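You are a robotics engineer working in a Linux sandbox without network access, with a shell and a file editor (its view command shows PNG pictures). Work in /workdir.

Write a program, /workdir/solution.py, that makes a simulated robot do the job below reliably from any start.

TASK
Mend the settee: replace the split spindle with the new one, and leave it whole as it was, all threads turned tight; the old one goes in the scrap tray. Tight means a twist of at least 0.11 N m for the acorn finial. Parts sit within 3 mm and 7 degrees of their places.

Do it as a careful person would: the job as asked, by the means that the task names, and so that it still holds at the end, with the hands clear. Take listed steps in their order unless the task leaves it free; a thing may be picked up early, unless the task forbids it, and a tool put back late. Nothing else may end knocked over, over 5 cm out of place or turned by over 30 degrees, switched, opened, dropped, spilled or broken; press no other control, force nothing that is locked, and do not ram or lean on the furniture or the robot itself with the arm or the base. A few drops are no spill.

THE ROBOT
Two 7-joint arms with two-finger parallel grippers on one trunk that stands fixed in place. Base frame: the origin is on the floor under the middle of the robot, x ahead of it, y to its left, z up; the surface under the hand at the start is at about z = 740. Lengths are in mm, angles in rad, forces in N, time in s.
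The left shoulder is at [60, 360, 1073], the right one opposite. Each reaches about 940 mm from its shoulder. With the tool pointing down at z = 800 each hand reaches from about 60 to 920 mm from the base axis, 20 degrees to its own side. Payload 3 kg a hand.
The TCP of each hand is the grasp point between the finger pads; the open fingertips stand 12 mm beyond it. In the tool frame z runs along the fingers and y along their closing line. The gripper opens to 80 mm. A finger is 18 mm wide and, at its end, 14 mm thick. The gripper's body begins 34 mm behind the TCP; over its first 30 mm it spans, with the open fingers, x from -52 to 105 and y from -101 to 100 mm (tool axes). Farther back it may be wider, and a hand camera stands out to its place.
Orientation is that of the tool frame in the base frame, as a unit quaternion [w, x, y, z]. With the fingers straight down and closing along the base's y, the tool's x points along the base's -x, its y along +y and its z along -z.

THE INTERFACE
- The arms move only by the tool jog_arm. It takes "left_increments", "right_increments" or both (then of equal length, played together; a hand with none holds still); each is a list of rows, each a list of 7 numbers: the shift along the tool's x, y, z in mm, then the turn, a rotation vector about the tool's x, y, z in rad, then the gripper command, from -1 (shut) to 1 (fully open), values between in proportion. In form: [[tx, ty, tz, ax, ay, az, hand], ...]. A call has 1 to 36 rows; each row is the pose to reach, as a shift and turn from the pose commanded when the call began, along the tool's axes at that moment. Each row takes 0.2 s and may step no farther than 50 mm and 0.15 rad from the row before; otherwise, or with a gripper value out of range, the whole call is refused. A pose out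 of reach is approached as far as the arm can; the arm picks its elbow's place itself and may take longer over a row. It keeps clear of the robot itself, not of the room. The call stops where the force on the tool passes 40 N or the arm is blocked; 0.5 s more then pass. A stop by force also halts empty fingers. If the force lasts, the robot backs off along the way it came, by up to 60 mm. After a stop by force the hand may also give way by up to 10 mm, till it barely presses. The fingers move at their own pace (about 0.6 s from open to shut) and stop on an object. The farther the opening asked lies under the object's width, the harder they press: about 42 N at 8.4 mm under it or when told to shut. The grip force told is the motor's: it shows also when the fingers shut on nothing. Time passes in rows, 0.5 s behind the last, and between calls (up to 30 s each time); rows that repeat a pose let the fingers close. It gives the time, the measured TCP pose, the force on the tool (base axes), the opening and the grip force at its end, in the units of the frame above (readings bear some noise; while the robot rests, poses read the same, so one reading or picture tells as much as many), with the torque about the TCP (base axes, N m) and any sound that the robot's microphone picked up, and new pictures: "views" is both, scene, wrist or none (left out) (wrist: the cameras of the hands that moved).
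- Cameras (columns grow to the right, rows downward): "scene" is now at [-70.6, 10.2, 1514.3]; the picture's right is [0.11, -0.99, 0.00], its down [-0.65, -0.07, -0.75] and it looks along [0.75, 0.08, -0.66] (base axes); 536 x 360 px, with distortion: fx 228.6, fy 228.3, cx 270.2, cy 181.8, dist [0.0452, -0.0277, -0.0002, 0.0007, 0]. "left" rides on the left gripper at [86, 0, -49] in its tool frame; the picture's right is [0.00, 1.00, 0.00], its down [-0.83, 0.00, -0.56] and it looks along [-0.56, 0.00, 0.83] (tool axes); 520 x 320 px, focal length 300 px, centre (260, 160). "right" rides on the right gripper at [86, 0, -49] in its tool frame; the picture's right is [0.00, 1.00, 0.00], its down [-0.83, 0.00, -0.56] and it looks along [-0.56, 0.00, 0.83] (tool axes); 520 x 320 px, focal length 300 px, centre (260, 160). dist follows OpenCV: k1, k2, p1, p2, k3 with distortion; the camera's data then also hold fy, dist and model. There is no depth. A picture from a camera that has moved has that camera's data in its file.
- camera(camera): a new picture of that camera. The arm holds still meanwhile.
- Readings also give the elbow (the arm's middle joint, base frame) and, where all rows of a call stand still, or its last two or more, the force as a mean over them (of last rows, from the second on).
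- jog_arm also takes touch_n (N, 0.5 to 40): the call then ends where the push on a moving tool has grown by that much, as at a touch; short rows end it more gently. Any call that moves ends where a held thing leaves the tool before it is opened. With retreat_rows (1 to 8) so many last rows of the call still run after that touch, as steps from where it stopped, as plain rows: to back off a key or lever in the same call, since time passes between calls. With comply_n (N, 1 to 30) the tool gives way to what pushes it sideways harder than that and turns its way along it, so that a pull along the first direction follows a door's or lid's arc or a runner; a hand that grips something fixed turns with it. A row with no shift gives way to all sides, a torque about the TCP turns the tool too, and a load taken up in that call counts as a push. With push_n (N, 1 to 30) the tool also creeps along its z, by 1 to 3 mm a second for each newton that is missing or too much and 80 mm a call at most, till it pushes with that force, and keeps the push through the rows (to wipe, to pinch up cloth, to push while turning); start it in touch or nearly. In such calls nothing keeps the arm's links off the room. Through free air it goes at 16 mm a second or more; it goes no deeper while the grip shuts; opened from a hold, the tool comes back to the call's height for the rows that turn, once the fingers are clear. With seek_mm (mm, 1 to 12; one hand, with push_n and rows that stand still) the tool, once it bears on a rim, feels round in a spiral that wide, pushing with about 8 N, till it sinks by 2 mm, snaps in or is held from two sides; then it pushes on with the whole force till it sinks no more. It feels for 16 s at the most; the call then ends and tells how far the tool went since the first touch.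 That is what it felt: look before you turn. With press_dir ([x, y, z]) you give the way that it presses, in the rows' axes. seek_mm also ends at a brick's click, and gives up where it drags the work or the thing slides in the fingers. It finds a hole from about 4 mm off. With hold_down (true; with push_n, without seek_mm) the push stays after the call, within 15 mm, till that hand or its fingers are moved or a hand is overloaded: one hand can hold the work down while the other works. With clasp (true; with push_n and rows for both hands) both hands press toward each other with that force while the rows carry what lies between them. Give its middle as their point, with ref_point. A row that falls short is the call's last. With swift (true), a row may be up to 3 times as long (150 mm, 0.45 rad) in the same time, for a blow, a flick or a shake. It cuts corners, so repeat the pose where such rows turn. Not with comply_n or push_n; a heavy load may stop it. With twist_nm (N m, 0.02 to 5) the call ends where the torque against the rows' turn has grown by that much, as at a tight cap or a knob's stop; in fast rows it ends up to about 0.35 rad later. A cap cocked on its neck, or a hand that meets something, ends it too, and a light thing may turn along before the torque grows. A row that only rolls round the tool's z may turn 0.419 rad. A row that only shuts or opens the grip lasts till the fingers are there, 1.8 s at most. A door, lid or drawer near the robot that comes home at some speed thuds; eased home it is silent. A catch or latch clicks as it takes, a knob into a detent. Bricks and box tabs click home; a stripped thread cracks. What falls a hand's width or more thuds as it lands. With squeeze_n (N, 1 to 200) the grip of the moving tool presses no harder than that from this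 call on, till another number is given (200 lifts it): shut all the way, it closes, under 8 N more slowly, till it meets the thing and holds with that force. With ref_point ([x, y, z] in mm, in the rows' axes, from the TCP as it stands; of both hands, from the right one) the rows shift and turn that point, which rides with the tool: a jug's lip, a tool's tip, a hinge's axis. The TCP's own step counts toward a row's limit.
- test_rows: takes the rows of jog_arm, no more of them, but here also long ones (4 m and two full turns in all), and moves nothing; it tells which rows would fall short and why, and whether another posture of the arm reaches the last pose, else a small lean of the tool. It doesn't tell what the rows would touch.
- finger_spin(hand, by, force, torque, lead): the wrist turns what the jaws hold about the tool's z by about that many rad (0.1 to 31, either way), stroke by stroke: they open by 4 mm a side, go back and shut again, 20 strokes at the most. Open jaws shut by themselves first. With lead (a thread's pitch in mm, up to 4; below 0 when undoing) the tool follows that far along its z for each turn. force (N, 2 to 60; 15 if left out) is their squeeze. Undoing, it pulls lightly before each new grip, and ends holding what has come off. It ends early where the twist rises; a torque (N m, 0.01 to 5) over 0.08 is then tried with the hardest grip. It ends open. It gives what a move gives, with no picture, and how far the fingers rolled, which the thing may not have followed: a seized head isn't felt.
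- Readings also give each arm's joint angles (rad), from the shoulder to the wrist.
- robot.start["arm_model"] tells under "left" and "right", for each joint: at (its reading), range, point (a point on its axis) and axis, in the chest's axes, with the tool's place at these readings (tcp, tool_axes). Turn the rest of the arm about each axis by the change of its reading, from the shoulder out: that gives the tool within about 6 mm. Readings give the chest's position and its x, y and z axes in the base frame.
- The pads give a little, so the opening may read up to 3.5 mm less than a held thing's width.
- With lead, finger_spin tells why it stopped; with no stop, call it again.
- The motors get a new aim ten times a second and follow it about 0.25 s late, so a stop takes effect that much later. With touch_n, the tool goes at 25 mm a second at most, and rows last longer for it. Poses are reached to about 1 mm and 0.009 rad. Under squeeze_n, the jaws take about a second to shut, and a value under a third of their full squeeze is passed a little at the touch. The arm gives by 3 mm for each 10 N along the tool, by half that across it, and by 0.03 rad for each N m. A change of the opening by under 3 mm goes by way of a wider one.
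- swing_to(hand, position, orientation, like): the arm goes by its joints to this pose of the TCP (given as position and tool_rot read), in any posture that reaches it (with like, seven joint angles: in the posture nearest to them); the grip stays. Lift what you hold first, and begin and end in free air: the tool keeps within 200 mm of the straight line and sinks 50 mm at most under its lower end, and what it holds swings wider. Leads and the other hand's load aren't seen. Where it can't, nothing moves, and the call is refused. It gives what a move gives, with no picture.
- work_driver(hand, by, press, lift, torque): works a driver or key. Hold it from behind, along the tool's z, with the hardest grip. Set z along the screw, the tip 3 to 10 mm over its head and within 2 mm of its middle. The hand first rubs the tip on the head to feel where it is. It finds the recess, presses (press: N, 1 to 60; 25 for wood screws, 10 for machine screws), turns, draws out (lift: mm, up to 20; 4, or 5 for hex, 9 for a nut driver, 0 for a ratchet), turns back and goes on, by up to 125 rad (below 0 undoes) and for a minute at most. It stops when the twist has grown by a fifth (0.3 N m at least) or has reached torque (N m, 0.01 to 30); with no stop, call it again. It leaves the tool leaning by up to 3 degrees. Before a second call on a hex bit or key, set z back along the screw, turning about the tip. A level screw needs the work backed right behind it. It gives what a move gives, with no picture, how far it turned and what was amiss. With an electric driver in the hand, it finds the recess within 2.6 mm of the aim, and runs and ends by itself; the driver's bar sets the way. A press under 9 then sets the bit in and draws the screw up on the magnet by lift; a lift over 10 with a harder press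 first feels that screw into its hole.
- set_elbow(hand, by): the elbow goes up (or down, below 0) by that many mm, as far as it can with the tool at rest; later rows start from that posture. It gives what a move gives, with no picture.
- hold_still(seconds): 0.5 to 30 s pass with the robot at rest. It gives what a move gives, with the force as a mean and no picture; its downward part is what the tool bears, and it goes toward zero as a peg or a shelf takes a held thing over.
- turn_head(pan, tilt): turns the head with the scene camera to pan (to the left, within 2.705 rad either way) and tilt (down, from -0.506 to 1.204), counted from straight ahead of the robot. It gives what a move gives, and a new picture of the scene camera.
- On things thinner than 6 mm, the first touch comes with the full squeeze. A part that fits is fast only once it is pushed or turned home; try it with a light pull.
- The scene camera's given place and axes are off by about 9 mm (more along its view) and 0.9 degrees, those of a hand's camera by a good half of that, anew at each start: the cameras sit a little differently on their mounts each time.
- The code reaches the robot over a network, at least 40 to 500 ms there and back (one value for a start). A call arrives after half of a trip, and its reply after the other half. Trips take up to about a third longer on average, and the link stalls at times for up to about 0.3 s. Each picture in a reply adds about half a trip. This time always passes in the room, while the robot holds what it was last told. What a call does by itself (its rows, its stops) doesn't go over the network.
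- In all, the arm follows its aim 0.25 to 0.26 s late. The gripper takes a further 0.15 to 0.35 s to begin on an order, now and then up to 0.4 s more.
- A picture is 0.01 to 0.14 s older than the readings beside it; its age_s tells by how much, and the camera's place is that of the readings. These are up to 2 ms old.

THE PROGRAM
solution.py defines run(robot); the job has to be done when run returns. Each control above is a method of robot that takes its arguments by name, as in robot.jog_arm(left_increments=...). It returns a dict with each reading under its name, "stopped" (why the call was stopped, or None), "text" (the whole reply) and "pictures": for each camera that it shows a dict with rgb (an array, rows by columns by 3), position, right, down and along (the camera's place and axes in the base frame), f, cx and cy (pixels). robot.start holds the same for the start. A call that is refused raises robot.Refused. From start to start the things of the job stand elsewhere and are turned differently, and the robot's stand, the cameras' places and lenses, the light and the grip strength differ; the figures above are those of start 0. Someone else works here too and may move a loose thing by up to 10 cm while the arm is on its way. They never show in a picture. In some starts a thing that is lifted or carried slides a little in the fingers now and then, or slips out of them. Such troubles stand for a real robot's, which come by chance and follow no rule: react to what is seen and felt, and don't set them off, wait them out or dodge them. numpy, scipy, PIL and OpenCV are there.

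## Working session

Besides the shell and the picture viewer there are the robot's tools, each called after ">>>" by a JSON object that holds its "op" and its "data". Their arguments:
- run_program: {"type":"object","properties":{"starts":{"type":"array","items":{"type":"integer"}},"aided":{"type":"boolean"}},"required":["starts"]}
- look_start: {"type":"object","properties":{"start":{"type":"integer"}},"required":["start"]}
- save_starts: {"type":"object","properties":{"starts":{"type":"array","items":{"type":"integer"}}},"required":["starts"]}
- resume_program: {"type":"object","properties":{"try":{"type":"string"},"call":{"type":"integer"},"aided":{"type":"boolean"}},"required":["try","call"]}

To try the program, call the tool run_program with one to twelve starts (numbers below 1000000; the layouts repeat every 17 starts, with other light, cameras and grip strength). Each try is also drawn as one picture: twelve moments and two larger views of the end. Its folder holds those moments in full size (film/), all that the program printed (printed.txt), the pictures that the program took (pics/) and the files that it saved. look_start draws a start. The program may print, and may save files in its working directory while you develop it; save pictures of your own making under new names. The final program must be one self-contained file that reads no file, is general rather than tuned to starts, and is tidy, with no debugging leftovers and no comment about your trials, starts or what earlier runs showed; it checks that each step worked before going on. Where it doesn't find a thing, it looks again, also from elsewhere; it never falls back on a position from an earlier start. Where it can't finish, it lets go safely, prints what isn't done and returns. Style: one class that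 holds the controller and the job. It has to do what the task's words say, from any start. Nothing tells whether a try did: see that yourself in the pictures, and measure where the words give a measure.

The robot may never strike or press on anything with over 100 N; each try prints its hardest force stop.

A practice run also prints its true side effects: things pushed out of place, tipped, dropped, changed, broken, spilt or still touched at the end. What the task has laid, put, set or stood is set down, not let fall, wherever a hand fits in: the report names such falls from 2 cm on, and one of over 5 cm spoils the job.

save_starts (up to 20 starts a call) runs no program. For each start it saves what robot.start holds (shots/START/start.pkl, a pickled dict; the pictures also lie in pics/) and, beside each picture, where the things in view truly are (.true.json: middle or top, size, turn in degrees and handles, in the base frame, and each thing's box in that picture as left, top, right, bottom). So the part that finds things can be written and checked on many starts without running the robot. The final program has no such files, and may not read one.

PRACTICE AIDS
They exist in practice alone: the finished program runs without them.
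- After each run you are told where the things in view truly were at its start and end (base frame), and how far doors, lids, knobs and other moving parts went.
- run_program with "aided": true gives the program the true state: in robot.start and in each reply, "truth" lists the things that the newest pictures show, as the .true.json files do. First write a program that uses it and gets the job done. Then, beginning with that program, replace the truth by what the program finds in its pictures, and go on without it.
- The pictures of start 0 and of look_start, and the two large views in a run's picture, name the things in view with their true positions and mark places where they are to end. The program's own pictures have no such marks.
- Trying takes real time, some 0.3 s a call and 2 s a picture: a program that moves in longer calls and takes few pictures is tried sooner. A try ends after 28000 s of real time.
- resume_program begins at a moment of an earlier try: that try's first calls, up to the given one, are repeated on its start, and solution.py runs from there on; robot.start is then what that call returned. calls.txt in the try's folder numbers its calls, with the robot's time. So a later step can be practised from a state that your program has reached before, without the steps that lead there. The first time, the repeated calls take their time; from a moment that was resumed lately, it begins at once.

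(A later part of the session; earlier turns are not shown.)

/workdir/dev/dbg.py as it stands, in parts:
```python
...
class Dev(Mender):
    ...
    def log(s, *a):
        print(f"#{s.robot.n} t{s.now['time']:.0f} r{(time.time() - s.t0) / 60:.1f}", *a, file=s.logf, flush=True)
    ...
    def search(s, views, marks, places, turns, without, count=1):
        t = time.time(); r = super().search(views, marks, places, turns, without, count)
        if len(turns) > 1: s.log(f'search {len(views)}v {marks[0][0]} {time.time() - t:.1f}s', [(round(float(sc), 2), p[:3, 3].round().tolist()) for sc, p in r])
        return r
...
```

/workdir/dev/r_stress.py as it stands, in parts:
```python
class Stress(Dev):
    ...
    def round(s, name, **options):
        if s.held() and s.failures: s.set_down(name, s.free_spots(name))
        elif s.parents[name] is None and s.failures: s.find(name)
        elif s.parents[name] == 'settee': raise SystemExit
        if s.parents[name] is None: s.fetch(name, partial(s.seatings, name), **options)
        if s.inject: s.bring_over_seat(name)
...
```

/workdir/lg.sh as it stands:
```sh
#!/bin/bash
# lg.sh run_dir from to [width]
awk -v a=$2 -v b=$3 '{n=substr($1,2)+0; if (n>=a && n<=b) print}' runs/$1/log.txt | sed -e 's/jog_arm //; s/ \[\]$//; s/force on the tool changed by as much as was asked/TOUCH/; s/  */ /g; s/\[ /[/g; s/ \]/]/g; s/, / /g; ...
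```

```bash
cd /workdir; cat src/g_find.py; grep -n "TROUBLE:\|=====\|INJECT" runs/037_start1030/log.txt | head -40; grep -n hold_still runs/037_start1030/log.txt | cut -c1-220
```

```text
    # ------------------------------------------------------------------------ finding things

    def follow_settee(self, views, spreads=None):
        """Fit the settee to wide views, with a search if it has moved far; False if that fails."""
        spreads, before = {"settee": SLID, **(spreads or {})}, dict(self.poses)
        for span in (0, 130):
            if span:
                places = places_around(before["settee"][:3, 3], span, 6.5)
                turns = [turn(z=a) for a in np.arange(72) * np.pi / 36]
                [(_, pose)] = self.search(views, SETTEE_MARKS, places, turns, self.fitted())
                self.note("settee", pose)
            if match(self.refit(views, spreads), "settee", "crest rail") > 0.6:
                was, found = before["settee"], self.poses["settee"]
                if self.first_place is not None and norm((found - was)[:3, 3]) > 35:
                    self.first_place = found @ inv(was) @ self.first_place      # someone moved it
                return True
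            self.poses = dict(before)
        return False

    def find_settee(self):
        """Find the settee and calibrate both hand cameras on it; gives the views taken."""
        self.poses = {f"{camera} camera": np.eye(4) for camera in ("scene", *HANDS)}
        self.parents, self.sheet = {}, []
        for views in self.overviews():
            [(score, pose)] = self.search(views, SETTEE_MARKS, self.table_places(16),
                                          [turn(z=a) for a in np.arange(24) * np.pi / 12], [])
            if score > 0.6:
                break
        else:
            raise RuntimeError("the settee is nowhere to be seen")
        self.note("settee", pose)
        for name, seat in SEATS.items():
            self.note(name, pose @ seat, "settee")
        standing, views = (6, 6, 3, 0, 0, 0.04), []
        for hand, sign in SIDES.items():
            self.use(hand)
            wide = self.look_around(apply(self.where("settee"), (0, 0, 130)), 350,
                                    (-0.6 * sign, 0.9), (0, 1.35), (0.8 * sign, 0.75))
            if not self.follow_settee(wide, {"settee": standing, f"{hand} camera": MOUNT}):
                raise RuntimeError("what was seen is not the settee")
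            views += wide + [self.look_at_settee((105 * sign, 40, 200), 160, 0.4 * sign, 0.6),
                             self.look_at_settee((105 * sign, -30, 110), 170, 0.8 * sign, 0.35)]
        fit = self.refit(views, {"settee": standing, "left camera": MOUNT, "right camera": MOUNT},
                         (6, 4, 2, 2))
        if match(fit, "settee", "crest rail") < 0.65:
            raise RuntimeError("the views of the settee do not agree")
        self.table = self.where("settee")[2, 3]
        return views

    def find_sheet(self, views):
        places = lattice(np.arange(650, 1100, 8), np.arange(-400, 600, 25), [self.table])
        [(score, pose)] = self.search(views, SHEET_MARKS, places,
                                      [turn(z=a) for a in np.arange(-5, 6) * 0.05], [])
        if score > 0.25:
            self.sheet = [Piece("sheet", SHEET, HIDDEN, pose @ frame((-10, 0, 0)) @ SHEET_LEAN)]

    def facing(self):
        """The heading of someone who stands before the settee."""
        return heading_of(self.where("settee")[:3, 1])

    def look_at_settee(self, point, distance, aside, dip):
        return self.look(apply(self.where("settee"), point), distance, self.facing() + aside, dip)

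    def blueness(self, views, name):
        """How blue a spindle looks, where the views show it."""
        pieces, values = self.others([]), []
        for view in self.mounted(views):
            pixels = project(view, apply(self.where(name), lattice([0], [0], range(-9, 10, 3))))
            pixels = pixels[in_picture(view, pixels, 3)]
            hits = first_hits(view.pose[:3, 3], rays(view, pixels), pieces + view.blinds)[0]
            own = [0 <= hit < len(pieces) and pieces[hit].name == name for hit in hits]
            values.extend(sample(view.cues["blue"], pixels[own]))
        if len(values) < 3:
            raise RuntimeError(f"the {name} is hidden")
        return np.mean(values)

    def find(self, name, views=None):
        """Find a loose thing: in the views given or near its last place, then anywhere."""
        if views is None:
            last = np.append(self.where(name)[:2, 3], self.table)
            self.nearer_hand(last)
            views = self.look_around(last, 380, (-0.4, 1.1), (0.5, 1.25))
        tried = []
        for seen in chain([views], self.overviews()):
            for score, guess in self.guesses(seen, name):
                if score > 0.2 and all(norm(guess[:3, 3] - place) > 30 for place in tried):
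                    if self.examine(name, guess):
                        return
                    tried.append(guess[:3, 3])
        raise RuntimeError(f"the {name} is nowhere to be seen")

    def guesses(self, views, name):
        """Scores and poses for a loose thing: the likeliest on the table, then one on the seat."""
        if name == "scrap tray":
            return self.search(views, TRAY_MARKS, self.table_places(8),
                               [turn(z=a) for a in np.arange(12) * np.pi / 12], [name], 3)
        seat = apply(self.where("settee"),
                     lattice(range(-114, 115, 6), range(-48, 49, 6), [SEAT_TOP]))
        on_table = self.search_part(views, name, self.table_places(6), 3)
        return ([guess for guess in on_table if guess[0] > on_table[0][0] - 0.35]
                + self.search_part(views, name, seat)[:1])

    def search_part(self, views, name, places, count=1):
        """Scores and poses, the best first, for a part that rests on one of some places."""
        support = "settee" if places[0, 2] > self.table + 50 else "scrap tray"
        return sorted((guess for height, R in attitudes(name) for guess in self.search(
            views, MARKS[name], places + height * UP, [R], [name, support], count)),
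            key=lambda guess: -guess[0])

    def nearer_hand(self, point):
        self.use(min(HANDS, key=lambda hand: norm(self.from_shoulder(hand, point))
                     + 100 * (hand != self.hand)))

    def examine(self, name, guess):
        """Take a closer look at what may be a loose thing, and note it; False if it is not."""
        self.nearer_hand(guess[:3, 3])
        self.note(name, guess)
        if name == "scrap tray":
            return self.follow_tray(self.look_around(guess[:3, 3], 340, (0, 1.3)))
        views = self.look_around(guess[:3, 3], 230, (-0.55, 0.75), (0, 1.35), (0.55, 0.75))
        found = self.follow_part(name, views)
        self.clutter[name] = self.clutter_around(self.foot_of(name), 150, views)
        return found

    def clutter_around(self, point, span, views):
        """The places near a point where the views agree that something unknown is on the table."""
        places = places_around(np.append(point[:2], self.table), span, 6)
        scores = sweep(self.mounted(views), CLUTTER_MARKS, places, [np.eye(3)], self.others([]))[0]
        return places[scores > 0.75]

    def follow_part(self, name, views):
        """Correct the place of a loose part, and how it rests; False if it is not about there."""
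        guesses = self.search_part(views, name, places_around(self.foot_of(name), 36, 3))
        share, best = 0, self.where(name)
        for score, pose in guesses:
            if share > 0.85 or score < max(guesses[0][0] - 0.25, 0.25):
                break
            self.note(name, pose)
            play = np.array([0.005, 0.005, 0.15]) * self.lies(name)
            found = match(self.refit(views, {name: (6, 6, 2, *play)}, (7, 4, 2)), name)
            if found > share:
                share, best = found, self.where(name)
        self.note(name, best)
        return share > 0.55

    def foot_of(self, name):
        """The point under a thing's origin, level with its lowest part."""
        return np.append(self.where(name)[:2, 3], vertices(self.pieces([name]))[:, 2].min())

    def lies(self, name):
        return abs(self.where(name)[2, 2]) < 0.9

    def follow_tray(self, views):
        """Correct the place of the tray by some views; False if it is not about there."""
        guess = self.where("scrap tray")
        turns = [turn(z=a) @ guess[:3, :3] for a in np.arange(-6, 7) * 0.05]
        [(score, pose)] = self.search(views, TRAY_MARKS, places_around(guess[:3, 3], 30, 2), turns,
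                                      ["scrap tray"])
        if score > 0.35:
            self.note("scrap tray", pose)
        return score > 0.35

    def free_spots(self, name):
        """Bare places on the table, near the settee, where a part can wait; the best first."""
        middle = apply(self.where("settee"), (100 * self.sign, -120, 0))
        views = self.mounted(self.look_around(middle, 480, (-0.4, 1.2), (0.4, 1.35)))
        places = places_around(middle, 270, 30)
        bare = sweep(views, SPOT_MARKS, places, [np.eye(3)], self.others([]))[0]
        apart = gaps(places + 20 * UP, 0, self.others([name]))
        good = (bare > bare.max() - 0.12) & (bare > 0.6) & (apart > 80)
        if not good.any():
            raise RuntimeError(f"there is no free place for the {name}")
        costs = (self.carry_costs(self.where(name)[:3, 3], places)
                 - 5 * bare - np.minimum(apart, 140) / 60)
        return places[good][np.argsort(costs[good])[:90]]

    def survey(self):
        views = self.find_settee()
        blue = {word: self.blueness(views, f"{word} spindle") for word in SIDES}
        split, sound = sorted(blue, key=blue.get)
        if blue[sound] - blue[split] < 0.4:
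            raise RuntimeError("it is unclear which spindle is split")
        self.sign, self.socket = SIDES[split], SEATS[f"{split} spindle"]
        self.arm_rest, self.bobbin = f"{split} arm rest", f"{split} bobbin"
        self.finial, self.far_finial = f"{split} finial", f"{sound} finial"
        self.note("split spindle", self.where(f"{split} spindle"), "settee")
        del self.parents[f"{split} spindle"]
        self.first_place = self.where("settee")
        self.find_sheet(views)
        self.find("scrap tray", views)
        self.find("new spindle", views)

17:#36 t75 r2.0 ===== find the parts state saved
35:#83 t162 r6.0 ===== ease the far finial state saved
64:#129 t275 r13.9 TROUBLE: RuntimeError('stopped (right hand): the force on the tool passed its limit at 41 N (the readings are from after the stop); the commanded pose is now the measured one') ['take_finial_off', 'set_down', 'go', 'go']
65:#129 t275 r13.9 ===== TROUBLE state saved
76:#136 t286 r16.1 ===== TROUBLE state saved
87:#143 t300 r18.0 ===== TROUBLE state saved
98:#150 t314 r20.0 ===== TROUBLE state saved
109:#157 t328 r21.8 ===== TROUBLE state saved
120:#164 t342 r22.9 ===== take the near finial off FAILED state saved
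53:#118 t242 r10.0 hold_still right [699.2, -186.2, 984.5] F [-0.4, 1.4, -4.9] T [-0.29, -0.1, 0.01] op 26.7 w-2.54  []
58:#123 t255 r10.8 hold_still right [698.1, -185.5, 986.5] F [0.7, -1.1, -1.7] T [-0.15, -0.05, -0.04] op 26.8 w-2.54  []
```

```bash
cd /workdir; ./lg.sh 037_start1030 105 136 220; cat dev/r_stress.py; cat dev/dbg.py
```

```text
#105 t195 r6.4 right [698.7 -186.3 974.0] F [-1.0 -0.6 0.9] T [0.02 -0.05 0.04] op 26.8 w2.43 
#106 t198 r7.0 right [698.6 -186.0 974.8] F [-0.6 -1.4 0.4] T [-0.04 0.03 0.03] op 26.7 w-2.44 
#107 t203 r7.2 right [699.5 -186.0 974.9] F [-0.8 0.4 0.0] T [0.01 -0.06 0.01] op 26.9 w2.31 
#108 t206 r7.7 right [698.3 -186.1 975.9] F [-1.5 -1.6 1.0] T [0.04 -0.09 0.01] op 26.9 w-2.54 
#109 t211 r7.9 right [698.7 -186.7 975.7] F [-0.7 0.6 0.1] T [0.03 0.0 0.02] op 26.9 w2.31 
#110 t214 r8.2 right [698.7 -186.7 976.6] F [1.2 -0.2 0.3] T [0.04 0.05 -0.01] op 26.8 w-2.55 
#111 t219 r8.3 right [699.3 -186.4 977.3] F [0.3 0.4 -0.2] T [-0.04 -0.04 -0.03] op 26.8 w2.31 
#112 t222 r8.8 right [698.5 -186.7 978.2] F [-1.2 0.4 1.4] T [-0.01 0.02 0.0] op 26.8 w-2.55 
#113 t227 r8.9 right [698.3 -186.2 978.0] F [-0.2 -0.5 -0.1] T [0.02 -0.02 0.04] op 26.8 w2.32 
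#114 t230 r9.2 right [698.3 -185.8 978.9] F [-0.1 2.2 0.3] T [-0.01 -0.06 -0.01] op 26.8 w-2.56 
#115 t235 r9.3 right [699.1 -186.1 978.7] F [-1.0 0.5 -0.3] T [-0.01 -0.04 -0.02] op 26.7 w2.32 
#116 t238 r9.7 right [698.3 -186.3 979.7] F [0.1 -0.8 0.7] T [-0.03 -0.01 0.02] op 26.7 w-2.55 
#117 t240 r9.8 right [699.2 -186.3 984.4] F [1.0 1.8 -4.7] T [-0.32 -0.08 0.01] op 26.7 w-2.54 
#118 t242 r10.0 hold_still right [699.2 -186.2 984.5] F [-0.4 1.4 -4.9] T [-0.29 -0.1 0.01] op 26.7 w-2.54 
#119 t243 r10.1 right [699.5 -187.2 980.4] F [0.6 -1.6 0.2] T [0.0 -0.06 -0.02] op 26.7 w-2.55 
#120 t248 r10.2 right [698.3 -185.9 979.8] F [0.4 0.8 -0.3] T [0.0 0.05 -0.02] op 26.8 w2.31 
#121 t251 r10.5 right [697.6 -186.1 980.8] F [0.8 0.2 -3.0] T [0.01 -0.04 -0.01] op 26.8 w-2.55 
#122 t253 r10.6 right [698.3 -185.9 986.3] F [0.6 -0.1 -3.8] T [-0.27 -0.14 0.02] op 26.8 w-2.54 
#123 t255 r10.8 hold_still right [698.1 -185.5 986.5] F [0.7 -1.1 -1.7] T [-0.15 -0.05 -0.04] op 26.8 w-2.54 
#125 t261 r11.2 left [751.1 57.0 1056.6] F [-0.6 -0.5 -0.1] T [0.04 0.01 -0.02] op 47.9 w0.80 
#127 t265 r11.6 right [698.4 -185.3 1018.8] F [-0.3 -1.0 -3.0] T [-0.16 -0.07 0.03] op 26.9 w-2.56 
#127 t265 r11.7 route 3 legs 2.2s
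#129 t275 r13.9 swing_to right [675.1 -337.9 1056.5] F [0.3 -0.2 -4.3] T [-0.13 -0.04 0.0] op 26.8 w2.38 stopped (right force on the tool passed its limit at 41 N (the readings are from after the stop)
#129 t275 r13.9 swing posture off [-0. 0.5 -0. 2. -0. 0.6 1.6] [0.1 0.2 -0.1 1.8 0. 1.1 1.6]
#129 t275 r13.9 TROUBLE: RuntimeError('stopped (right hand): the force on the tool passed its limit at 41 N (the readings are from after the stop); the commanded pose is now the measured one') ['take_finial_off' 'set_dow
#129 t275 r13.9 ===== TROUBLE state saved
#130 t278 r14.2 right [675.7 -337.7 1116.0] F [-0.3 0.3 -6.1] T [-0.11 -0.04 -0.02] op 26.8 w2.39 
#132 t281 r15.1 TRUE in hand acorn finial [-2.1 -0.8 -4.] tilt 38 est [0. 0. -0.] tilt 6.7
#132 t281 r15.1 refit 1v 0.3s settee 0.03 | settee [677.9 -73.5 739.1] r[-0. -0. -102.5] m0.03/322
#132 t281 r15.1 search 1v blue 0.5s [(0.89 [714.0 -159.0 739.0])]
#132 t281 r15.1 refit 1v 0.4s settee 0.02 | settee [719.4 -156.3 739.1] r[0. 0. -81.6] m0.02/281
#134 t284 r15.5 TRUE in hand acorn finial [-2.5 0.2 -3.7] tilt 31 est [0. 0. -0.] tilt 1.4
#136 t286 r16.0 TRUE in hand acorn finial [-3.2 -0. -3.5] tilt 26 est [0. 0. -0.] tilt 18.8
#136 t286 r16.0 refit 2v 0.9s settee 0.03 | settee [683.7 -79. 739.1] r[-0. -0. -102.2] m0.02/306
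#136 t286 r16.1 search 2v blue 2.5s [(0.66 [668.0 -107.0 739.0])]
#136 t286 r16.1 refit 2v 0.7s settee 0.03 | settee [666.5 -109.9 739.1] r[0. 0. 60.8] m0.01/166
#136 t286 r16.1 ===== TROUBLE state saved
class Stress(Dev):
    inject = False; count = 0
    def examine(s, name, guess):
        ok = super().examine(name, guess); T = s.where(name)
        true = [(t['name'], t['centre'], t.get('tilt')) for t in s.robot.truth or [] if 'centre' in t and name.split()[-1] in t['name'] and t['centre'][2] < 845 and np.linalg.norm(np.array(t['centre']) - T[:3, 3]) < 200]
        s.log('EXAMINED', name, ok, T[:3, 3], 'tilt', round(float(np.degrees(np.arccos(np.clip(T[2, 2], -1, 1))))), 'local', apply(inv(s.where('settee')), T[:3, 3]), true)
        return ok
    def bring_over_seat(s, name):
        s.armed = s.inject
        try: super().bring_over_seat(name)
        finally: s.armed = False
    armed = False
    def go(s, goal):
        if s.armed and s.held():
            s.inject = s.armed = False; s.count += 1
            rng = np.random.default_rng(int(abs(s.robot.start['pictures']['scene']['position'][0]) * 1000 + abs(s.robot.start['pictures']['scene']['position'][1]) * 100) + s.count + SALT)
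            legs = s.route(goal); qs = [np.array(s.now[s.hand + '_joint angles'])] + [q for q, _ in legs]
            k = rng.integers(len(legs)); f = rng.uniform(0.05, 0.8)
            way = np.linspace(qs[k], qs[k + 1], 200); tools = s.chest() @ forward(s.arms[s.hand], way)[2]
            for q, pose in legs[:k] + [(way[int(f * 200)], tools[int(f * 200)])]:
                x, y, z, w = Rotation.from_matrix(pose[:3, :3]).as_quat().tolist()
                s.call("swing_to", hand=s.hand, position=pose[:3, 3].tolist(), orientation=[w, x, y, z], like=q.tolist())
            s.aims[s.hand] = s.tool(s.hand); rows = []; last = s.aims[s.hand]
            for T in tools[int(f * 200):]:
                c = change(last, T)
                if (norm(c[:3]) > 25 or norm(c[3:]) > 0.1) and len(rows) < 4: rows.append([*change(s.aims[s.hand], T), 0.1]); last = T
            s.log('INJECT drop', s.held(), 'from', s.tool(s.hand)[:3, 3], 'local', apply(inv(s.where('settee')), s.tool(s.hand)[:3, 3]), len(rows))
            s.play(rows + [rows[-1] if rows else [0] * 6 + [0.1]] * 2); s.grip(0)
            raise RuntimeError('x')
        super().go(goal)
    def round(s, name, **options):
        if s.held() and s.failures: s.set_down(name, s.free_spots(name))
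        elif s.parents[name] is None and s.failures: s.find(name)
        elif s.parents[name] == 'settee': raise SystemExit
        if s.parents[name] is None: s.fetch(name, partial(s.seatings, name), **options)
        if s.inject: s.bring_over_seat(name)
    def rounds(s, name, n, **options):
        for k in range(n):
            s.inject = True
            try: ok = s.attempt(f'R{k}', partial(s.round, name, **options))
            except SystemExit: s.inject = False; return True
            if not ok: print('ROUND FAILED', name, k); return False
        return True
SALT = 0; NS = 2; NF = 5
def run(robot):
    m = Stress(robot)
    try:
        steps = m.steps()
        for k, st in enumerate(steps):
            if k == 5 and not m.rounds('new spindle', NS): break
            if k == 8:
                if not m.rounds(m.finial, NF, leans=[0], hands=m.hands_for(m.finial)[:1]): break
                if m.held(): m.set_down(m.finial, m.free_spots(m.finial))
                break
            if not m.attempt(*st): break
    except Exception: print(traceback.format_exc()[-900:]); m.log(traceback.format_exc()[-300:])
    m.finish()

import pickle, time, traceback, os, sys
np.set_printoptions(precision=1, suppress=True, linewidth=170)
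class Proxy:
    def __init__(s, r): s.r = r; s.n = 0; s.start = r.start; s.Refused = r.Refused; s.truth = None; s.pics = 0
    def __getattr__(s, k):
        f = getattr(s.r, k)
        def g(**a):
            s.n += 1
            if k == 'camera': s.pics += 1
            out = f(**a)
            if out.get('truth'): s.truth = out['truth']
            return out
        return g
class Dev(Mender):
    verbose = 1
    def __init__(s, robot):
        s.logf = open('log.txt', 'w'); s.shots = []; s.t0 = time.time()
        super().__init__(Proxy(robot))
    def log(s, *a):
        print(f"#{s.robot.n} t{s.now['time']:.0f} r{(time.time() - s.t0) / 60:.1f}", *a, file=s.logf, flush=True)
    def call(s, control, **a):
        try: st = super().call(control, **a)
        except s.robot.Refused as e: s.log('REFUSED', control, e); raise
        h = s.hand
        if st or 'out of reach' in s.now['text'] or s.verbose > 1 or 'touch_n' in a or control == 'hold_still' or (control == 'jog_arm' and s.opening(h) < 30):
            s.log(control, h, s.now[h + '_position'], 'F', s.now[h + '_wrist_force'], 'T', s.now[h + '_ft_torque'], 'op', s.opening(h), f'w{s.wrist():.2f}', (st or '').replace('stopped in ', '').replace(' hand): the', '').split(';')[0][:110], [l[:200] for l in s.now['text'].split('\n') if 'out of reach' in l or l.startswith('sound')])
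        if control == 'swing_to':
            d = np.abs(np.array(a['like']) - s.now[h + '_joint angles']).max()
            if d > 0.3: s.log('swing posture off', np.round(a['like'], 1), np.round(s.now[h + '_joint angles'], 1))
        return st
    def brief(s, n):
        T = s.poses[n]; r = Rotation.from_matrix(T[:3, :3]).as_rotvec()
        if n in SEATS and s.parents.get(n) == 'settee': return f"{n} d{T[:3, 3] - SEATS[n][:3, 3]} r{np.degrees(r)}"
        return f"{n} {T[:3, 3]} r{np.degrees(r)}"
    def refit(s, views, spreads, *a, **k):
        t = time.time(); f = super().refit(views, spreads, *a, **k)
        if a and a[0] == (5, 2): s.shares.append(f'{match(f, *spreads):.1f}'); return f
        s.log(f'refit {len(views)}v {time.time() - t:.1f}s settee {match(f, "settee", "crest rail"):.2f} |', ' | '.join(f"{s.brief(n)} m{match(f, n):.2f}/{f.expected[n]}" for n in spreads))
        return f
    def likeliest(s, name, *a):
        s.shares = []; super().likeliest(name, *a); s.log('likeliest', name, ' '.join(s.shares))
    def search(s, views, marks, places, turns, without, count=1):
        t = time.time(); r = super().search(views, marks, places, turns, without, count)
        if len(turns) > 1: s.log(f'search {len(views)}v {marks[0][0]} {time.time() - t:.1f}s', [(round(float(sc), 2), p[:3, 3].round().tolist()) for sc, p in r])
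        return r
    def search_part(s, views, name, places, count=1):
        t = time.time(); r = super().search_part(views, name, places, count); out = []
        for sc, p in r:
            if all(norm(p[:3, 3] - o[1]) > 30 for o in out): out.append((round(float(sc), 2), p[:3, 3].round()))
        s.log(f'search_part {len(views)}v {name} {time.time() - t:.1f}s', out[:4]); return r
    def picture(s, camera=None):
        v = super().picture(camera)
        s.shots.append(dict(n=s.robot.n, view=v._replace(rgb=v.rgb.astype(np.uint8), tone=None, cues=None, blinds=[])._asdict(), tool=s.tool(s.hand), hand=s.hand, opening=s.opening(s.hand), poses=dict(s.poses), parents=dict(s.parents), truth=s.robot.truth))
        for n in s.held():
            for t in s.robot.truth or []:
                if 'centre' in t and n.split()[-1] in t['name'] and np.linalg.norm(t['centre'] - s.where(n)[:3, 3]) < 45 and 'arm' not in n:
                    s.log('TRUE in hand', t['name'], apply(inv(s.tool(s.hand)), t['centre']), 'tilt', t.get('tilt'), 'est', s.poses[n][:3, 3], 'tilt', round(float(np.degrees(np.arccos(abs(s.where(n)[2, 2])))), 1))
        pass
        return v
    def route(s, goal):
        t = time.time(); r = super().route(goal)
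        if len(r) > 1 or time.time() - t > 1: s.log(f'route {len(r)} legs {time.time() - t:.1f}s')
        return r
    def crowding(s, name, poses, opening):
        t = time.time(); c = super().crowding(name, poses, opening); s.log(f'crowding {name} {len(s.clutter.get(name, ()))}p {time.time() - t:.1f}s', dict(Counter(c.tolist()))); return c
    def reach_for(s, name, grasp, opening):
        if grasp is not None and s.parents[name] is None:
            T = s.where(name) @ grasp; s.log('grasp', name, s.hand, T[:3, 3], 'closing', round(float(np.degrees(heading_of(T[:3, 1])))), 'z', T[:3, 2].round(2).tolist(), 'op', round(float(opening)))
        super().reach_for(name, grasp, opening)
    def blueness(s, v, n):
        b = super().blueness(v, n); s.log('blueness', n, round(float(b), 2)); return b
    KEYS = 'aims grips hand holder table poses parents sign arm_rest bobbin finial far_finial socket first_place clutter bumps'.split()
    def attempt(s, text, step):
        def run():
            try: step()
            except Exception as e: s.log('TROUBLE:', repr(e), [f.name for f in traceback.extract_tb(e.__traceback__)][1:]); raise
        ok = super().attempt(text, step if step in (s.survey, s.withdraw, s.stand_down) else run); s.save(text + ('' if ok else ' FAILED')); pickle.dump(s.shots, open('shots.pkl', 'wb')); return ok
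    def withdraw(s):
        s.save('TROUBLE'); super().withdraw()
    def save(s, tag):
        pickle.dump({'sheet': [p.pose for p in s.sheet], **{k: getattr(s, k) for k in s.KEYS}}, open(f'state_{s.robot.n}.pkl', 'wb')); s.log('=====', tag, 'state saved')
    def load(s, path):
        s.__dict__.update(pickle.load(open(path, 'rb'))); s.sheet = [Piece('sheet', SHEET, HIDDEN, p) for p in s.sheet]; s.robot.n = int(path.split('_')[-1][:-4]); s.aims = {h: s.tool(h) for h in HANDS}
    def finish(s):
        pickle.dump(s.shots, open('shots.pkl', 'wb')); print('calls', s.robot.n, 'pics', s.robot.pics, 'time', s.now['time'])
```

```bash
cd /workdir; for r in runs/03[2-7]*; do grep -H hold_still $r/log.txt 2>/dev/null; done | sed -e 's/runs\///; s/\/log.txt:/ /' | awk '{print}' | sed -e 's/ op / op /' | cut -c1-150 | head -5; for r in runs/03[4-7]*; do grep -H hold_still $r/log.txt 2>/dev/null; done | wc -l
```

```text
033_start69 #127 t256 r7.8 hold_still right [735.4, 17.0, 984.4] F [0.0, -0.9, -3.9] T [-0.14, -0.06, 0.04] op 27.1 w-2.56  []
033_start69 #132 t268 r8.2 hold_still right [735.4, 17.8, 986.5] F [-0.8, 0.6, 0.0] T [-0.02, -0.01, -0.03] op 27.1 w-2.55  []
033_start69 #179 t364 r10.1 hold_still left [664.5, -24.8, 868.6] F [0.1, -0.1, -0.5] T [0.0, -0.04, 0.03] op 18.1 w-2.40  []
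033_start69 #292 t531 r13.1 hold_still right [732.5, 17.8, 981.8] F [-1.4, 1.0, -3.4] T [-0.06, -0.04, -0.04] op 26.8 w2.31  []
033_start70 #93 t209 r8.2 hold_still right [621.5, 8.9, 985.1] F [0.3, 0.3, -3.2] T [-0.06, 0.04, -0.02] op 27.0 w-2.54  []
87
```

```bash
cd /workdir; cat > t32.py <<'E'
import re,glob,numpy as np
rows=[]
for f in sorted(glob.glob('runs/03[0-7]*/log.txt')):
    L=open(f).read().split('\n')
    for i,l in enumerate(L):
        if ' hold_still ' in l:
            m=re.search(r'\[(.*?)\] F \[(.*?)\] T \[(.*?)\] op (\S+)',l)
            p,F,T=[np.array(eval(m.group(k))) for k in (1,2,3)]; op=float(m.group(4))
            pm=re.search(r'\[(.*?)\] F \[(.*?)\] T \[(.*?)\] op (\S+)',L[i-1])
            Fp=np.array(eval(pm.group(2))) if pm else [0,0,0]; Tp=np.array(eval(pm.group(3))) if pm else [0,0,0]
            nxt=L[i+1]; nm=re.search(r'(left|right) \[(.*?)\] F',nxt)
            back = nm is not None and ('jog_arm' in nxt) and abs(eval(nm.group(2))[2]-p[2]+5)<3.5
            rows.append((f[5:-8],l.split()[0],op,back,F[2],Fp[2],np.hypot(*T[:2]),np.hypot(*Tp[:2])))
for kind,sel in (('finial back',lambda r:r[2]>23 and r[3]),('finial free',lambda r:r[2]>23 and not r[3]),('spindle',lambda r:r[2]<23)):
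    for grp in ('030-033','034-037'):
        R=[r for r in rows if sel(r) and (r[0][:3]>='034')==(grp=='034-037')]
        print(kind,grp,len(R)); print(' Fz',sorted(round(r[4],1) for r in R)); print(' Txy',sorted(round(float(r[6]),2) for r in R))
E
python3 t32.py | sed 's/np.float64(\([^)]*\))/\1/g'
```

```text
finial back 030-033 25
 Fz [-5.4, -5.0, -4.6, -4.5, -4.4, -4.4, -4.3, -4.3, -4.2, -4.1, -4.1, -4.0, -3.9, -3.9, -3.9, -3.8, -3.8, -3.6, -3.5, -3.4, -3.4, -3.4, -3.3, -3.2, -1.0]
 Txy [0.03, 0.07, 0.07, 0.09, 0.09, 0.11, 0.12, 0.12, 0.13, 0.13, 0.13, 0.14, 0.14, 0.14, 0.15, 0.15, 0.15, 0.17, 0.18, 0.18, 0.19, 0.24, 0.27, 0.27, 0.36]
finial back 034-037 39
 Fz [-5.2, -5.1, -5.0, -4.9, -4.9, -4.7, -4.6, -4.6, -4.4, -4.4, -4.2, -4.2, -4.1, -4.1, -4.0, -4.0, -4.0, -4.0, -3.9, -3.8, -3.8, -3.8, -3.7, -3.7, -3.7, -3.6, -3.6, -3.6, -3.5, -3.4, -3.3, -3.3, -3.3, -3.2, -3.2, -3.1, -3.0, -2.8, -2.6]
 Txy [0.04, 0.06, 0.06, 0.06, 0.07, 0.08, 0.08, 0.08, 0.09, 0.09, 0.1, 0.1, 0.1, 0.1, 0.1, 0.11, 0.11, 0.12, 0.13, 0.13, 0.13, 0.14, 0.15, 0.17, 0.17, 0.19, 0.2, 0.2, 0.22, 0.23, 0.23, 0.25, 0.25, 0.25, 0.25, 0.26, 0.28, 0.31, 0.33]
finial free 030-033 12
 Fz [-0.9, -0.6, -0.6, -0.5, -0.5, -0.3, -0.3, -0.1, 0.0, 0.0, 0.5, 0.5]
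 Txy [0.0, 0.0, 0.01, 0.01, 0.01, 0.01, 0.02, 0.02, 0.02, 0.04, 0.04, 0.06]
finial free 034-037 25
 Fz [-1.7, -1.5, -1.2, -1.2, -1.1, -0.8, -0.8, -0.5, -0.4, -0.3, -0.3, -0.2, -0.2, -0.2, -0.1, -0.1, -0.1, -0.1, 0.0, 0.1, 0.2, 0.3, 0.8, 0.8, 1.0]
 Txy [0.0, 0.0, 0.0, 0.01, 0.01, 0.01, 0.01, 0.01, 0.01, 0.02, 0.02, 0.02, 0.02, 0.02, 0.02, 0.03, 0.03, 0.03, 0.03, 0.03, 0.04, 0.04, 0.05, 0.06, 0.16]
spindle 030-033 15
 Fz [-1.0, -1.0, -0.9, -0.7, -0.7, -0.6, -0.5, -0.2, -0.1, 0.0, 0.0, 0.2, 0.3, 0.4, 0.5]
 Txy [0.01, 0.01, 0.01, 0.01, 0.01, 0.02, 0.02, 0.02, 0.03, 0.03, 0.03, 0.03, 0.03, 0.04, 0.05]
spindle 034-037 23
 Fz [-0.9, -0.7, -0.7, -0.6, -0.6, -0.5, -0.4, -0.4, -0.3, -0.3, -0.2, -0.2, 0.0, 0.1, 0.2, 0.2, 0.3, 0.3, 0.4, 0.5, 0.6, 0.9, 1.0]
 Txy [0.01, 0.01, 0.01, 0.01, 0.01, 0.01, 0.01, 0.02, 0.02, 0.02, 0.02, 0.02, 0.02, 0.03, 0.03, 0.03, 0.03, 0.04, 0.04, 0.04, 0.04, 0.04, 0.04]
```

```bash
cd /workdir; cat >> t32.py <<'E'
for kind,sel in (('finial back',lambda r:r[2]>23 and r[3]),('free',lambda r:not r[3] or r[2]<23)):
    R=np.array([r[4:] for r in rows if sel(r)]); print(kind,len(R),'mean',R.mean(0).round(2),'sd',R.std(0).round(2),'corr',np.corrcoef(R[:,0],R[:,1])[0,1].round(2))
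    print(' mean of both',np.sort(R[:,:2].mean(1)).round(1)[[0,1,2,3,-4,-3,-2,-1]])
print([r for r in rows if r[2]>23 and r[3] and r[4]>-2.9]); print([r for r in rows if r[2]>23 and not r[3] and r[4]<-1.1])
E
python3 t32.py | tail -6 | sed 's/np.float64(\([^)]*\))/\1/g'; sed -n 1,60p runs/037_start1030/calls.txt | tail -5; grep -n "hold_still" runs/037_start1030/calls.txt | head
```

```text
finial back 64 mean [-3.9  -4.4   0.15  0.23] sd [0.7  0.75 0.07 0.09] corr 0.36
 mean of both [-5.3 -5.1 -4.9 -4.8 -3.6 -3.4 -3.4 -0.7]
free 75 mean [-0.21 -0.12  0.03  0.03] sd [0.57 0.69 0.02 0.03] corr 0.17
 mean of both [-2.8 -0.9 -0.8 -0.8  0.4  0.6  0.6  0.6]
[('033_start75', '#104', 26.9, np.True_, -1.0, -0.4, 0.03162277660168379, 0.01414213562373095), ('034_start88', '#96', 27.0, np.True_, -2.8, -4.6, 0.2262741699796952, 0.260768096208106), ('034_start91', '#127', 26.8, np.True_, -2.6, -5.0, 0.25079872407968906, 0.25)]
[('034_start87', '#108', 27.2, np.False_, -1.2, 0.5, 0.02, 0.01414213562373095), ('034_start88', '#101', 27.0, np.False_, -1.2, -0.6, 0.01414213562373095, 0.02), ('037_start1029', '#104', 26.9, np.False_, -1.5, 0.0, 0.04123105625617661, 0.03), ('037_start1030', '#123', 26.8, np.False_, -1.7, -3.8, 0.15811388300841897, 0.304138126514911)]
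56 111.6 s swing_to
57 111.8 s camera
58 114.7 s swing_to
59 116.0 s jog_arm
60 119.3 s swing_to
118:118 242.3 s hold_still
123:123 255.2 s hold_still
```

```bash
cd /workdir; for s in 1021 1028; do echo == $s; ls runs/037_start$s | grep -v state_ | tr '\n' ' '; echo; grep "TROUBLE:\|===== [a-z]\|INJECT\|EXAMINED\|stopped" runs/037_start$s/log.txt | sed 's/  */ /g' | cut -c1-210; done
```

```text
== 1021
calls.txt film film.png log.txt pics printed.txt shots.pkl solution.py 
#28 t54 r1.7 EXAMINED scrap tray True [ 590. -150. 739.3] tilt 0 local [ 168.8 -171.4 0. ] []
#35 t74 r2.5 EXAMINED new spindle True [452.4 132.6 773.9] tilt 0 local [-143.6 -137. 34.7] [('spindle', [453.0, 132.0, 774.0], 0)]
#35 t74 r2.5 ===== find the parts state saved
#61 t120 r4.9 ===== ease the far finial state saved
#119 t250 r10.5 EXAMINED right finial True [ 776.5 -210.2 758.2] tilt 0 local [321.3 -49. 18.9] [('acorn finial', [777.0, -211.0, 757.0], 0)]
#119 t250 r10.5 ===== take the near finial off state saved
#142 t288 r11.3 ===== swing the arm rest aside state saved
#167 t333 r11.9 EXAMINED split spindle True [ 575.8 -146.4 753. ] tilt 90 local [ 160.9 -183.1 13.7] [('split spindle', [577.0, -147.0, 754.0], 90)]
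#167 t333 r11.9 ===== put the split spindle in the scrap tray state saved
#179 t349 r12.2 INJECT drop ['new spindle'] from [445.5 122.5 873.9] local [-136. -148.8 134.6] 1
#181 t352 r12.2 TROUBLE: RuntimeError('x') ['round', 'bring_over_seat', 'bring_over_seat', 'go']
#198 t379 r12.7 EXAMINED new spindle True [396.6 69.6 749. ] tilt 90 local [-116.2 -219.3 9.7] [('spindle', [397.0, 69.0, 750.0], 90)]
#207 t393 r13.0 INJECT drop ['new spindle'] from [582.7 -16. 874.9] local [ 55.5 -107.6 135.6] 4
#209 t396 r13.0 TROUBLE: RuntimeError('x') ['round', 'bring_over_seat', 'bring_over_seat', 'go']
#225 t421 r13.6 EXAMINED new spindle True [581.2 -60.5 749.1] tilt 90 local [ 92.4 -132.9 9.9] [('spindle', [582.0, -61.0, 750.0], 90), ('split spindle', [577.0, -147.0, 754.0], 90)]
#251 t464 r14.9 EXAMINED new spindle False [407.5 -0.1 755.8] tilt 90 local [ -51.6 -247.3 16.5] [('spindle', [409.0, -2.0, 750.0], 90), ('split spindle', [424.0, 70.0, 754.0], 90)]
#261 t478 r15.3 EXAMINED new spindle True [408. -1.3 748.5] tilt 90 local [ -50.3 -247.4 9.3] [('spindle', [409.0, -2.0, 750.0], 90), ('split spindle', [424.0, 70.0, 754.0], 90)]
#285 t525 r16.5 EXAMINED new spindle True [383.1 -61.6 748.9] tilt 90 local [ -12.6 -300.8 9.6] [('spindle', [384.0, -62.0, 750.0], 90), ('split spindle', [440.0, 78.0, 754.0], 90)]
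#316 t568 r18.1 ===== fit the new spindle state saved
#339 t607 r20.4 ===== put the arm rest back state saved
#355 t632 r21.0 ===== press the crest rail down state saved
#359 t643 r21.2 TROUBLE: RuntimeError('the right finial is not where it was') ['round', 'fetch', 'pick_up', 'reach_for', 'reach_for']
#376 t671 r21.9 EXAMINED right finial True [ 735. -125.6 758.7] tilt 0 local [230.9 -50.1 19.4] [('acorn finial', [735.0, -127.0, 757.0], 0)]
#388 t689 r22.2 INJECT drop ['right finial'] from [ 746.6 -0.3 1031.1] local [133.9 30. 291.8] 1
#390 t692 r22.2 TROUBLE: RuntimeError('x') ['round', 'bring_over_seat', 'bring_over_seat', 'go']
#407 t722 r22.9 EXAMINED right finial True [742.1 -2.7 752.8] tilt 90 local [133.2 24.9 13.6] [('acorn finial', [743.0, -2.0, 754.0], 90)]
#442 t783 r24.8 EXAMINED right finial True [742.3 -3. 753.3] tilt 90 local [193.5 28. 14.1] [('acorn finial', [743.0, -2.0, 754.0], 90)]
#465 t826 r25.7 EXAMINED right finial True [ 779.9 -172.5 758.4] tilt 0 local [346.9 -53.2 19.1] [('acorn finial', [780.0, -173.0, 757.0], 0)]
#489 t868 r26.9 INJECT drop ['right finial'] from [ 745.6 -12.3 1028.7] local [150.1 20.9 289.4] 4
#491 t872 r26.9 TROUBLE: RuntimeError('x') ['round', 'bring_over_seat', 'bring_over_seat', 'go']
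#511 t907 r28.2 EXAMINED right finial True [ 982.8 -126.2 752.1] tilt 90 local [377.8 153.1 12.8] [('acorn finial', [981.0, -124.0, 754.0], 90)]
#515 t922 r28.4 TROUBLE: RuntimeError('no hand can get at the right finial') ['round', 'fetch', 'move_aside']
#537 t962 r29.5 EXAMINED right finial True [ 971.5 -121. 753.5] tilt 90 local [367.3 146.3 14.2] [('acorn finial', [981.0, -124.0, 754.0], 90)]
#541 t975 r29.6 TROUBLE: RuntimeError('no hand can get at the right finial') ['round', 'fetch', 'move_aside']
#561 t1011 r31.0 EXAMINED right finial True [ 983.9 -125.5 751.5] tilt 90 local [377.6 154.8 12.2] [('acorn finial', [981.0, -124.0, 754.0], 90)]
#565 t1028 r31.1 TROUBLE: RuntimeError('no hand can get at the right finial') ['round', 'fetch', 'move_aside']
#587 t1069 r32.4 EXAMINED right finial True [ 971.6 -121.9 752.9] tilt 90 local [368.3 145.8 13.6] [('acorn finial', [981.0, -124.0, 754.0], 90)]
#591 t1082 r32.5 TROUBLE: RuntimeError('no hand can get at the right finial') ['round', 'fetch', 'move_aside']
#611 t1118 r33.9 EXAMINED right finial True [ 983.3 -124.4 752.8] tilt 90 local [376.4 154.1 13.5] [('acorn finial', [981.0, -124.0, 754.0], 90)]
#615 t1132 r34.1 TROUBLE: RuntimeError('no hand can get at the right finial') ['round', 'fetch', 'move_aside']
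== 1028
calls.txt film film.png log.txt pics printed.txt shots.pkl solution.py 
#29 t56 r1.1 EXAMINED scrap tray True [ 590. -250. 738.8] tilt 0 local [209.7 -56.7 0. ] []
#36 t75 r1.9 EXAMINED new spindle True [505.8 231.8 772.5] tilt 0 local [-266.7 -167.4 33.7] [('spindle', [505.0, 232.0, 774.0], 0)]
#36 t75 r1.9 ===== find the parts state saved
#64 t127 r5.6 ===== ease the far finial state saved
#122 t265 r11.7 EXAMINED right finial True [ 594. -404.2 757.4] tilt 0 local [364.3 -44.1 18.6] [('acorn finial', [594.0, -404.0, 757.0], 0)]
#122 t265 r11.7 ===== take the near finial off state saved
#147 t310 r12.9 ===== swing the arm rest aside state saved
#173 t351 r13.7 EXAMINED split spindle True [ 589.1 -261. 751.5] tilt 90 local [222.3 -53.8 12.7] [('split spindle', [589.0, -261.0, 753.0], 90)]
#173 t351 r13.7 ===== put the split spindle in the scrap tray state saved
#186 t376 r14.3 INJECT drop ['new spindle'] from [520.2 -41.5 943.6] local [ 7.9 -137.1 204.8] 4
#188 t380 r14.3 TROUBLE: RuntimeError('x') ['round', 'bring_over_seat', 'bring_over_seat', 'go']
#205 t409 r15.0 EXAMINED new spindle True [567.5 -81.9 748. ] tilt 90 local [ 44.3 -88. 9.2] [('spindle', [567.0, -82.0, 750.0], 90), ('split spindle', [589.0, -261.0, 753.0], 90)]
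#231 t454 r16.0 EXAMINED new spindle True [438.6 -45.6 747.5] tilt 90 local [ 16.1 -218.9 8.7] [('spindle', [438.0, -46.0, 750.0], 90)]
#242 t472 r16.3 INJECT drop ['new spindle'] from [509.9 -94.6 858.1] local [ 60.6 -144.7 119.3] 4
#244 t475 r16.4 TROUBLE: RuntimeError('x') ['round', 'bring_over_seat', 'bring_over_seat', 'go']
#261 t506 r16.9 EXAMINED new spindle True [ 591.9 -158.8 748.6] tilt 90 local [118.8 -60.3 9.8] [('spindle', [592.0, -159.0, 750.0], 90), ('split spindle', [589.0, -261.0, 754.0], 90)]
#295 t563 r18.6 EXAMINED new spindle True [ 591.9 -158.8 748.2] tilt 90 local [ 120.2 -120.4 9.4] [('spindle', [592.0, -159.0, 750.0], 90), ('split spindle', [589.0, -261.0, 754.0], 90)]
#316 t613 r20.1 EXAMINED new spindle True [443.1 -78. 747.6] tilt 90 local [ 26.2 -261.2 8.8] [('spindle', [443.0, -78.0, 749.0], 90), ('split spindle', [497.0, -26.0, 754.0], 90)]
#347 t672 r21.6 TROUBLE: RuntimeError('the hand met something on its way to the new spindle') ['round', 'fetch', 'move_aside', 'pick_up', 'reach_for', 'reach_for']
#363 t701 r22.1 EXAMINED new spindle True [443.1 -77.8 747.9] tilt 90 local [ 46.6 -223.2 9.1] [('spindle', [443.0, -78.0, 749.0], 90), ('split spindle', [496.0, -26.0, 754.0], 90)]
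#374 t723 r22.6 TROUBLE: RuntimeError('the hand met something on its way to the new spindle') ['round', 'fetch', 'move_aside', 'pick_up', 'reach_for', 'reach_for']
#390 t753 r23.2 EXAMINED new spindle True [440.4 -79.8 748.1] tilt 90 local [ 49.4 -225. 9.3] [('spindle', [440.0, -80.0, 749.0], 90), ('split spindle', [494.0, -27.0, 754.0], 90)]
#398 t765 r23.4 TROUBLE: RuntimeError('the hand met something on its way to the new spindle') ['round', 'fetch', 'pick_up', 'reach_for', 'reach_for']
#414 t800 r24.1 EXAMINED new spindle True [441.5 -78.8 747.8] tilt 90 local [ 48.1 -224.1 9. ] [('spindle', [441.0, -79.0, 749.0], 90), ('split spindle', [494.0, -26.0, 753.0], 90)]
#418 t810 r24.3 TROUBLE: RuntimeError('no hand can get at the new spindle') ['round', 'fetch', 'move_aside']
#434 t838 r24.9 EXAMINED new spindle True [441.3 -79. 748.5] tilt 90 local [ 48.5 -224.4 9.7] [('spindle', [441.0, -79.0, 749.0], 90), ('split spindle', [494.0, -26.0, 753.0], 90)]
#438 t844 r25.1 TROUBLE: RuntimeError('no hand can get at the new spindle') ['round', 'fetch', 'move_aside']
```

```bash
cd /workdir; ./lg.sh 037_start1021 225 251 200; echo; ./lg.sh 037_start1028 295 316 200
```

```text
#225 t421 r13.6 search_part 3v new spindle 0.3s [(0.98 array([584. -61. 749.])) (0.4 array([566. -55. 773.]))]
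#225 t421 r13.6 refit 3v 0.5s settee 0.93 | new spindle [581.2 -60.5 749.1] r[-116.7 19.8 116.9] m0.92/260
#225 t421 r13.6 EXAMINED new spindle True [581.2 -60.5 749.1] tilt 90 local [92.4 -132.9 9.9] [('spindle' [582.0 -61.0 750.0] 90) ('split spindle' [577.0 -147.0 754.0] 90)]
#225 t421 r13.6 crowding new spindle 0p 0.0s {0.0: 12}
#229 t428 r13.7 crowding new spindle 0p 0.0s {0.0: 12}
#229 t428 r13.7 crowding new spindle 0p 0.0s {0.0: 48}
#229 t428 r13.8 grasp new spindle left [581.2 -60.5 757.1] closing -64 z [0.58 0.28 -0.76] op 80
#232 t434 r13.9 refit 1v 0.2s settee 0.51 | new spindle [581.1 -61. 749.1] r[-117. 19.4 117.2] m0.96/140
#237 t440 r14.0 left [581.8 -61.8 759.2] F [-1.2 -0.6 2.6] T [-0.11 -0.03 -0.02] op 79.9 w0.17 
#238 t445 r14.2 left [581.9 -61.1 759.2] F [0.5 0.7 4.9] T [0.11 0.01 0.04] op 20.6 w0.16 
#239 t447 r14.2 left [584.6 -62.3 836.4] F [0.6 -0.1 -0.9] T [0.08 0.01 -0.01] op 20.6 w0.28 
#239 t447 r14.2 route 2 legs 0.2s
#242 t455 r14.6 left [415.3 0.7 771.5] F [0.0 -0.2 -1.4] T [-0.1 -0.01 -0.04] op 20.8 w-1.16 
#243 t456 r14.7 left [414.9 0.8 770.8] F [0.6 0.7 -1.2] T [-0.07 -0.03 0.05] op 20.8 w-1.16 row 2 (left TOUCH
#251 t464 r14.9 search_part 3v new spindle 0.2s [(0.89 array([407. 1. 761.]))]
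#251 t464 r14.9 refit 3v 0.3s settee 0.47 | new spindle [407.5 -0.1 755.8] r[0.4 90. -0.4] m0.45/273
#251 t464 r14.9 refit 3v 0.7s settee 0.47 | new spindle [407.8 0.2 757.4] r[0.3 90. -0.3] m0.44/272
#251 t464 r14.9 refit 3v 0.3s settee 0.47 | new spindle [407.3 0.3 757.5] r[-127. 0.6 127.] m0.41/272
#251 t464 r14.9 EXAMINED new spindle False [407.5 -0.1 755.8] tilt 90 local [-51.6 -247.3 16.5] [('spindle' [409.0 -2.0 750.0] 90) ('split spindle' [424.0 70.0 754.0] 90)]

#295 t563 r18.6 search_part 3v new spindle 0.2s [(0.98 array([593. -160. 748.])) (0.52 array([569. -160. 773.]))]
#295 t563 r18.6 refit 3v 0.4s settee 0.94 | new spindle [591.9 -158.8 748.2] r[-3.4 90. 3.4] m0.96/269
#295 t563 r18.6 EXAMINED new spindle True [591.9 -158.8 748.2] tilt 90 local [120.2 -120.4 9.4] [('spindle' [592.0 -159.0 750.0] 90) ('split spindle' [589.0 -261.0 754.0] 90)]
#295 t563 r18.6 crowding new spindle 1p 0.0s {inf: 12}
#295 t563 r18.6 crowding new spindle 1p 0.0s {0.5: 34 0.0: 14}
#296 t570 r18.8 grasp new spindle left [591.9 -158.8 756.2] closing 94 z [0.25 0.02 -0.97] op 80
#297 t571 r18.8 route 2 legs 0.3s
#300 t576 r18.9 refit 1v 0.2s settee 0.60 | new spindle [593. -158.7 748.2] r[-3.5 90. 3.5] m0.95/106
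#302 t580 r19.0 left [593.9 -160.0 757.8] F [0.1 0.0 0.4] T [-0.07 0.0 0.04] op 80.2 w-1.88 
#303 t586 r19.2 left [593.5 -159.8 758.2] F [0.0 -0.2 3.2] T [0.11 0.01 -0.02] op 20.9 w-1.87 
#304 t587 r19.2 left [592.7 -158.7 836.0] F [-0.6 0.0 -1.2] T [0.12 0.01 0.0] op 20.8 w-1.85 
#304 t587 r19.3 route 2 legs 0.3s
#307 t599 r19.7 left [443.3 -76.0 768.0] F [0.5 -0.6 -1.5] T [-0.06 0.06 0.02] op 20.8 w2.27 
#308 t602 r19.8 left [442.9 -76.0 759.3] F [-0.9 0.1 -0.5] T [-0.03 0.06 -0.01] op 20.8 w2.27 row 7 (left TOUCH
#316 t613 r20.0 search_part 3v new spindle 0.3s [(0.99 array([443. -79. 749.])) (0.51 array([428. -61. 774.]))]
#316 t613 r20.0 refit 3v 0.2s settee 0.81 | new spindle [443.1 -78. 747.6] r[-101.2 41.4 101.2] m0.83/266
#316 t613 r20.0 refit 3v 0.2s settee 0.81 | new spindle [443.1 -78. 747.6] r[-101.2 41.4 101.2] m0.83/266
#316 t613 r20.0 refit 3v 0.2s settee 0.81 | new spindle [443.1 -78. 747.6] r[-101.2 41.4 101.2] m0.83/267
#316 t613 r20.1 EXAMINED new spindle True [443.1 -78. 747.6] tilt 90 local [26.2 -261.2 8.8] [('spindle' [443.0 -78.0 749.0] 90) ('split spindle' [497.0 -26.0 754.0] 90)]
```

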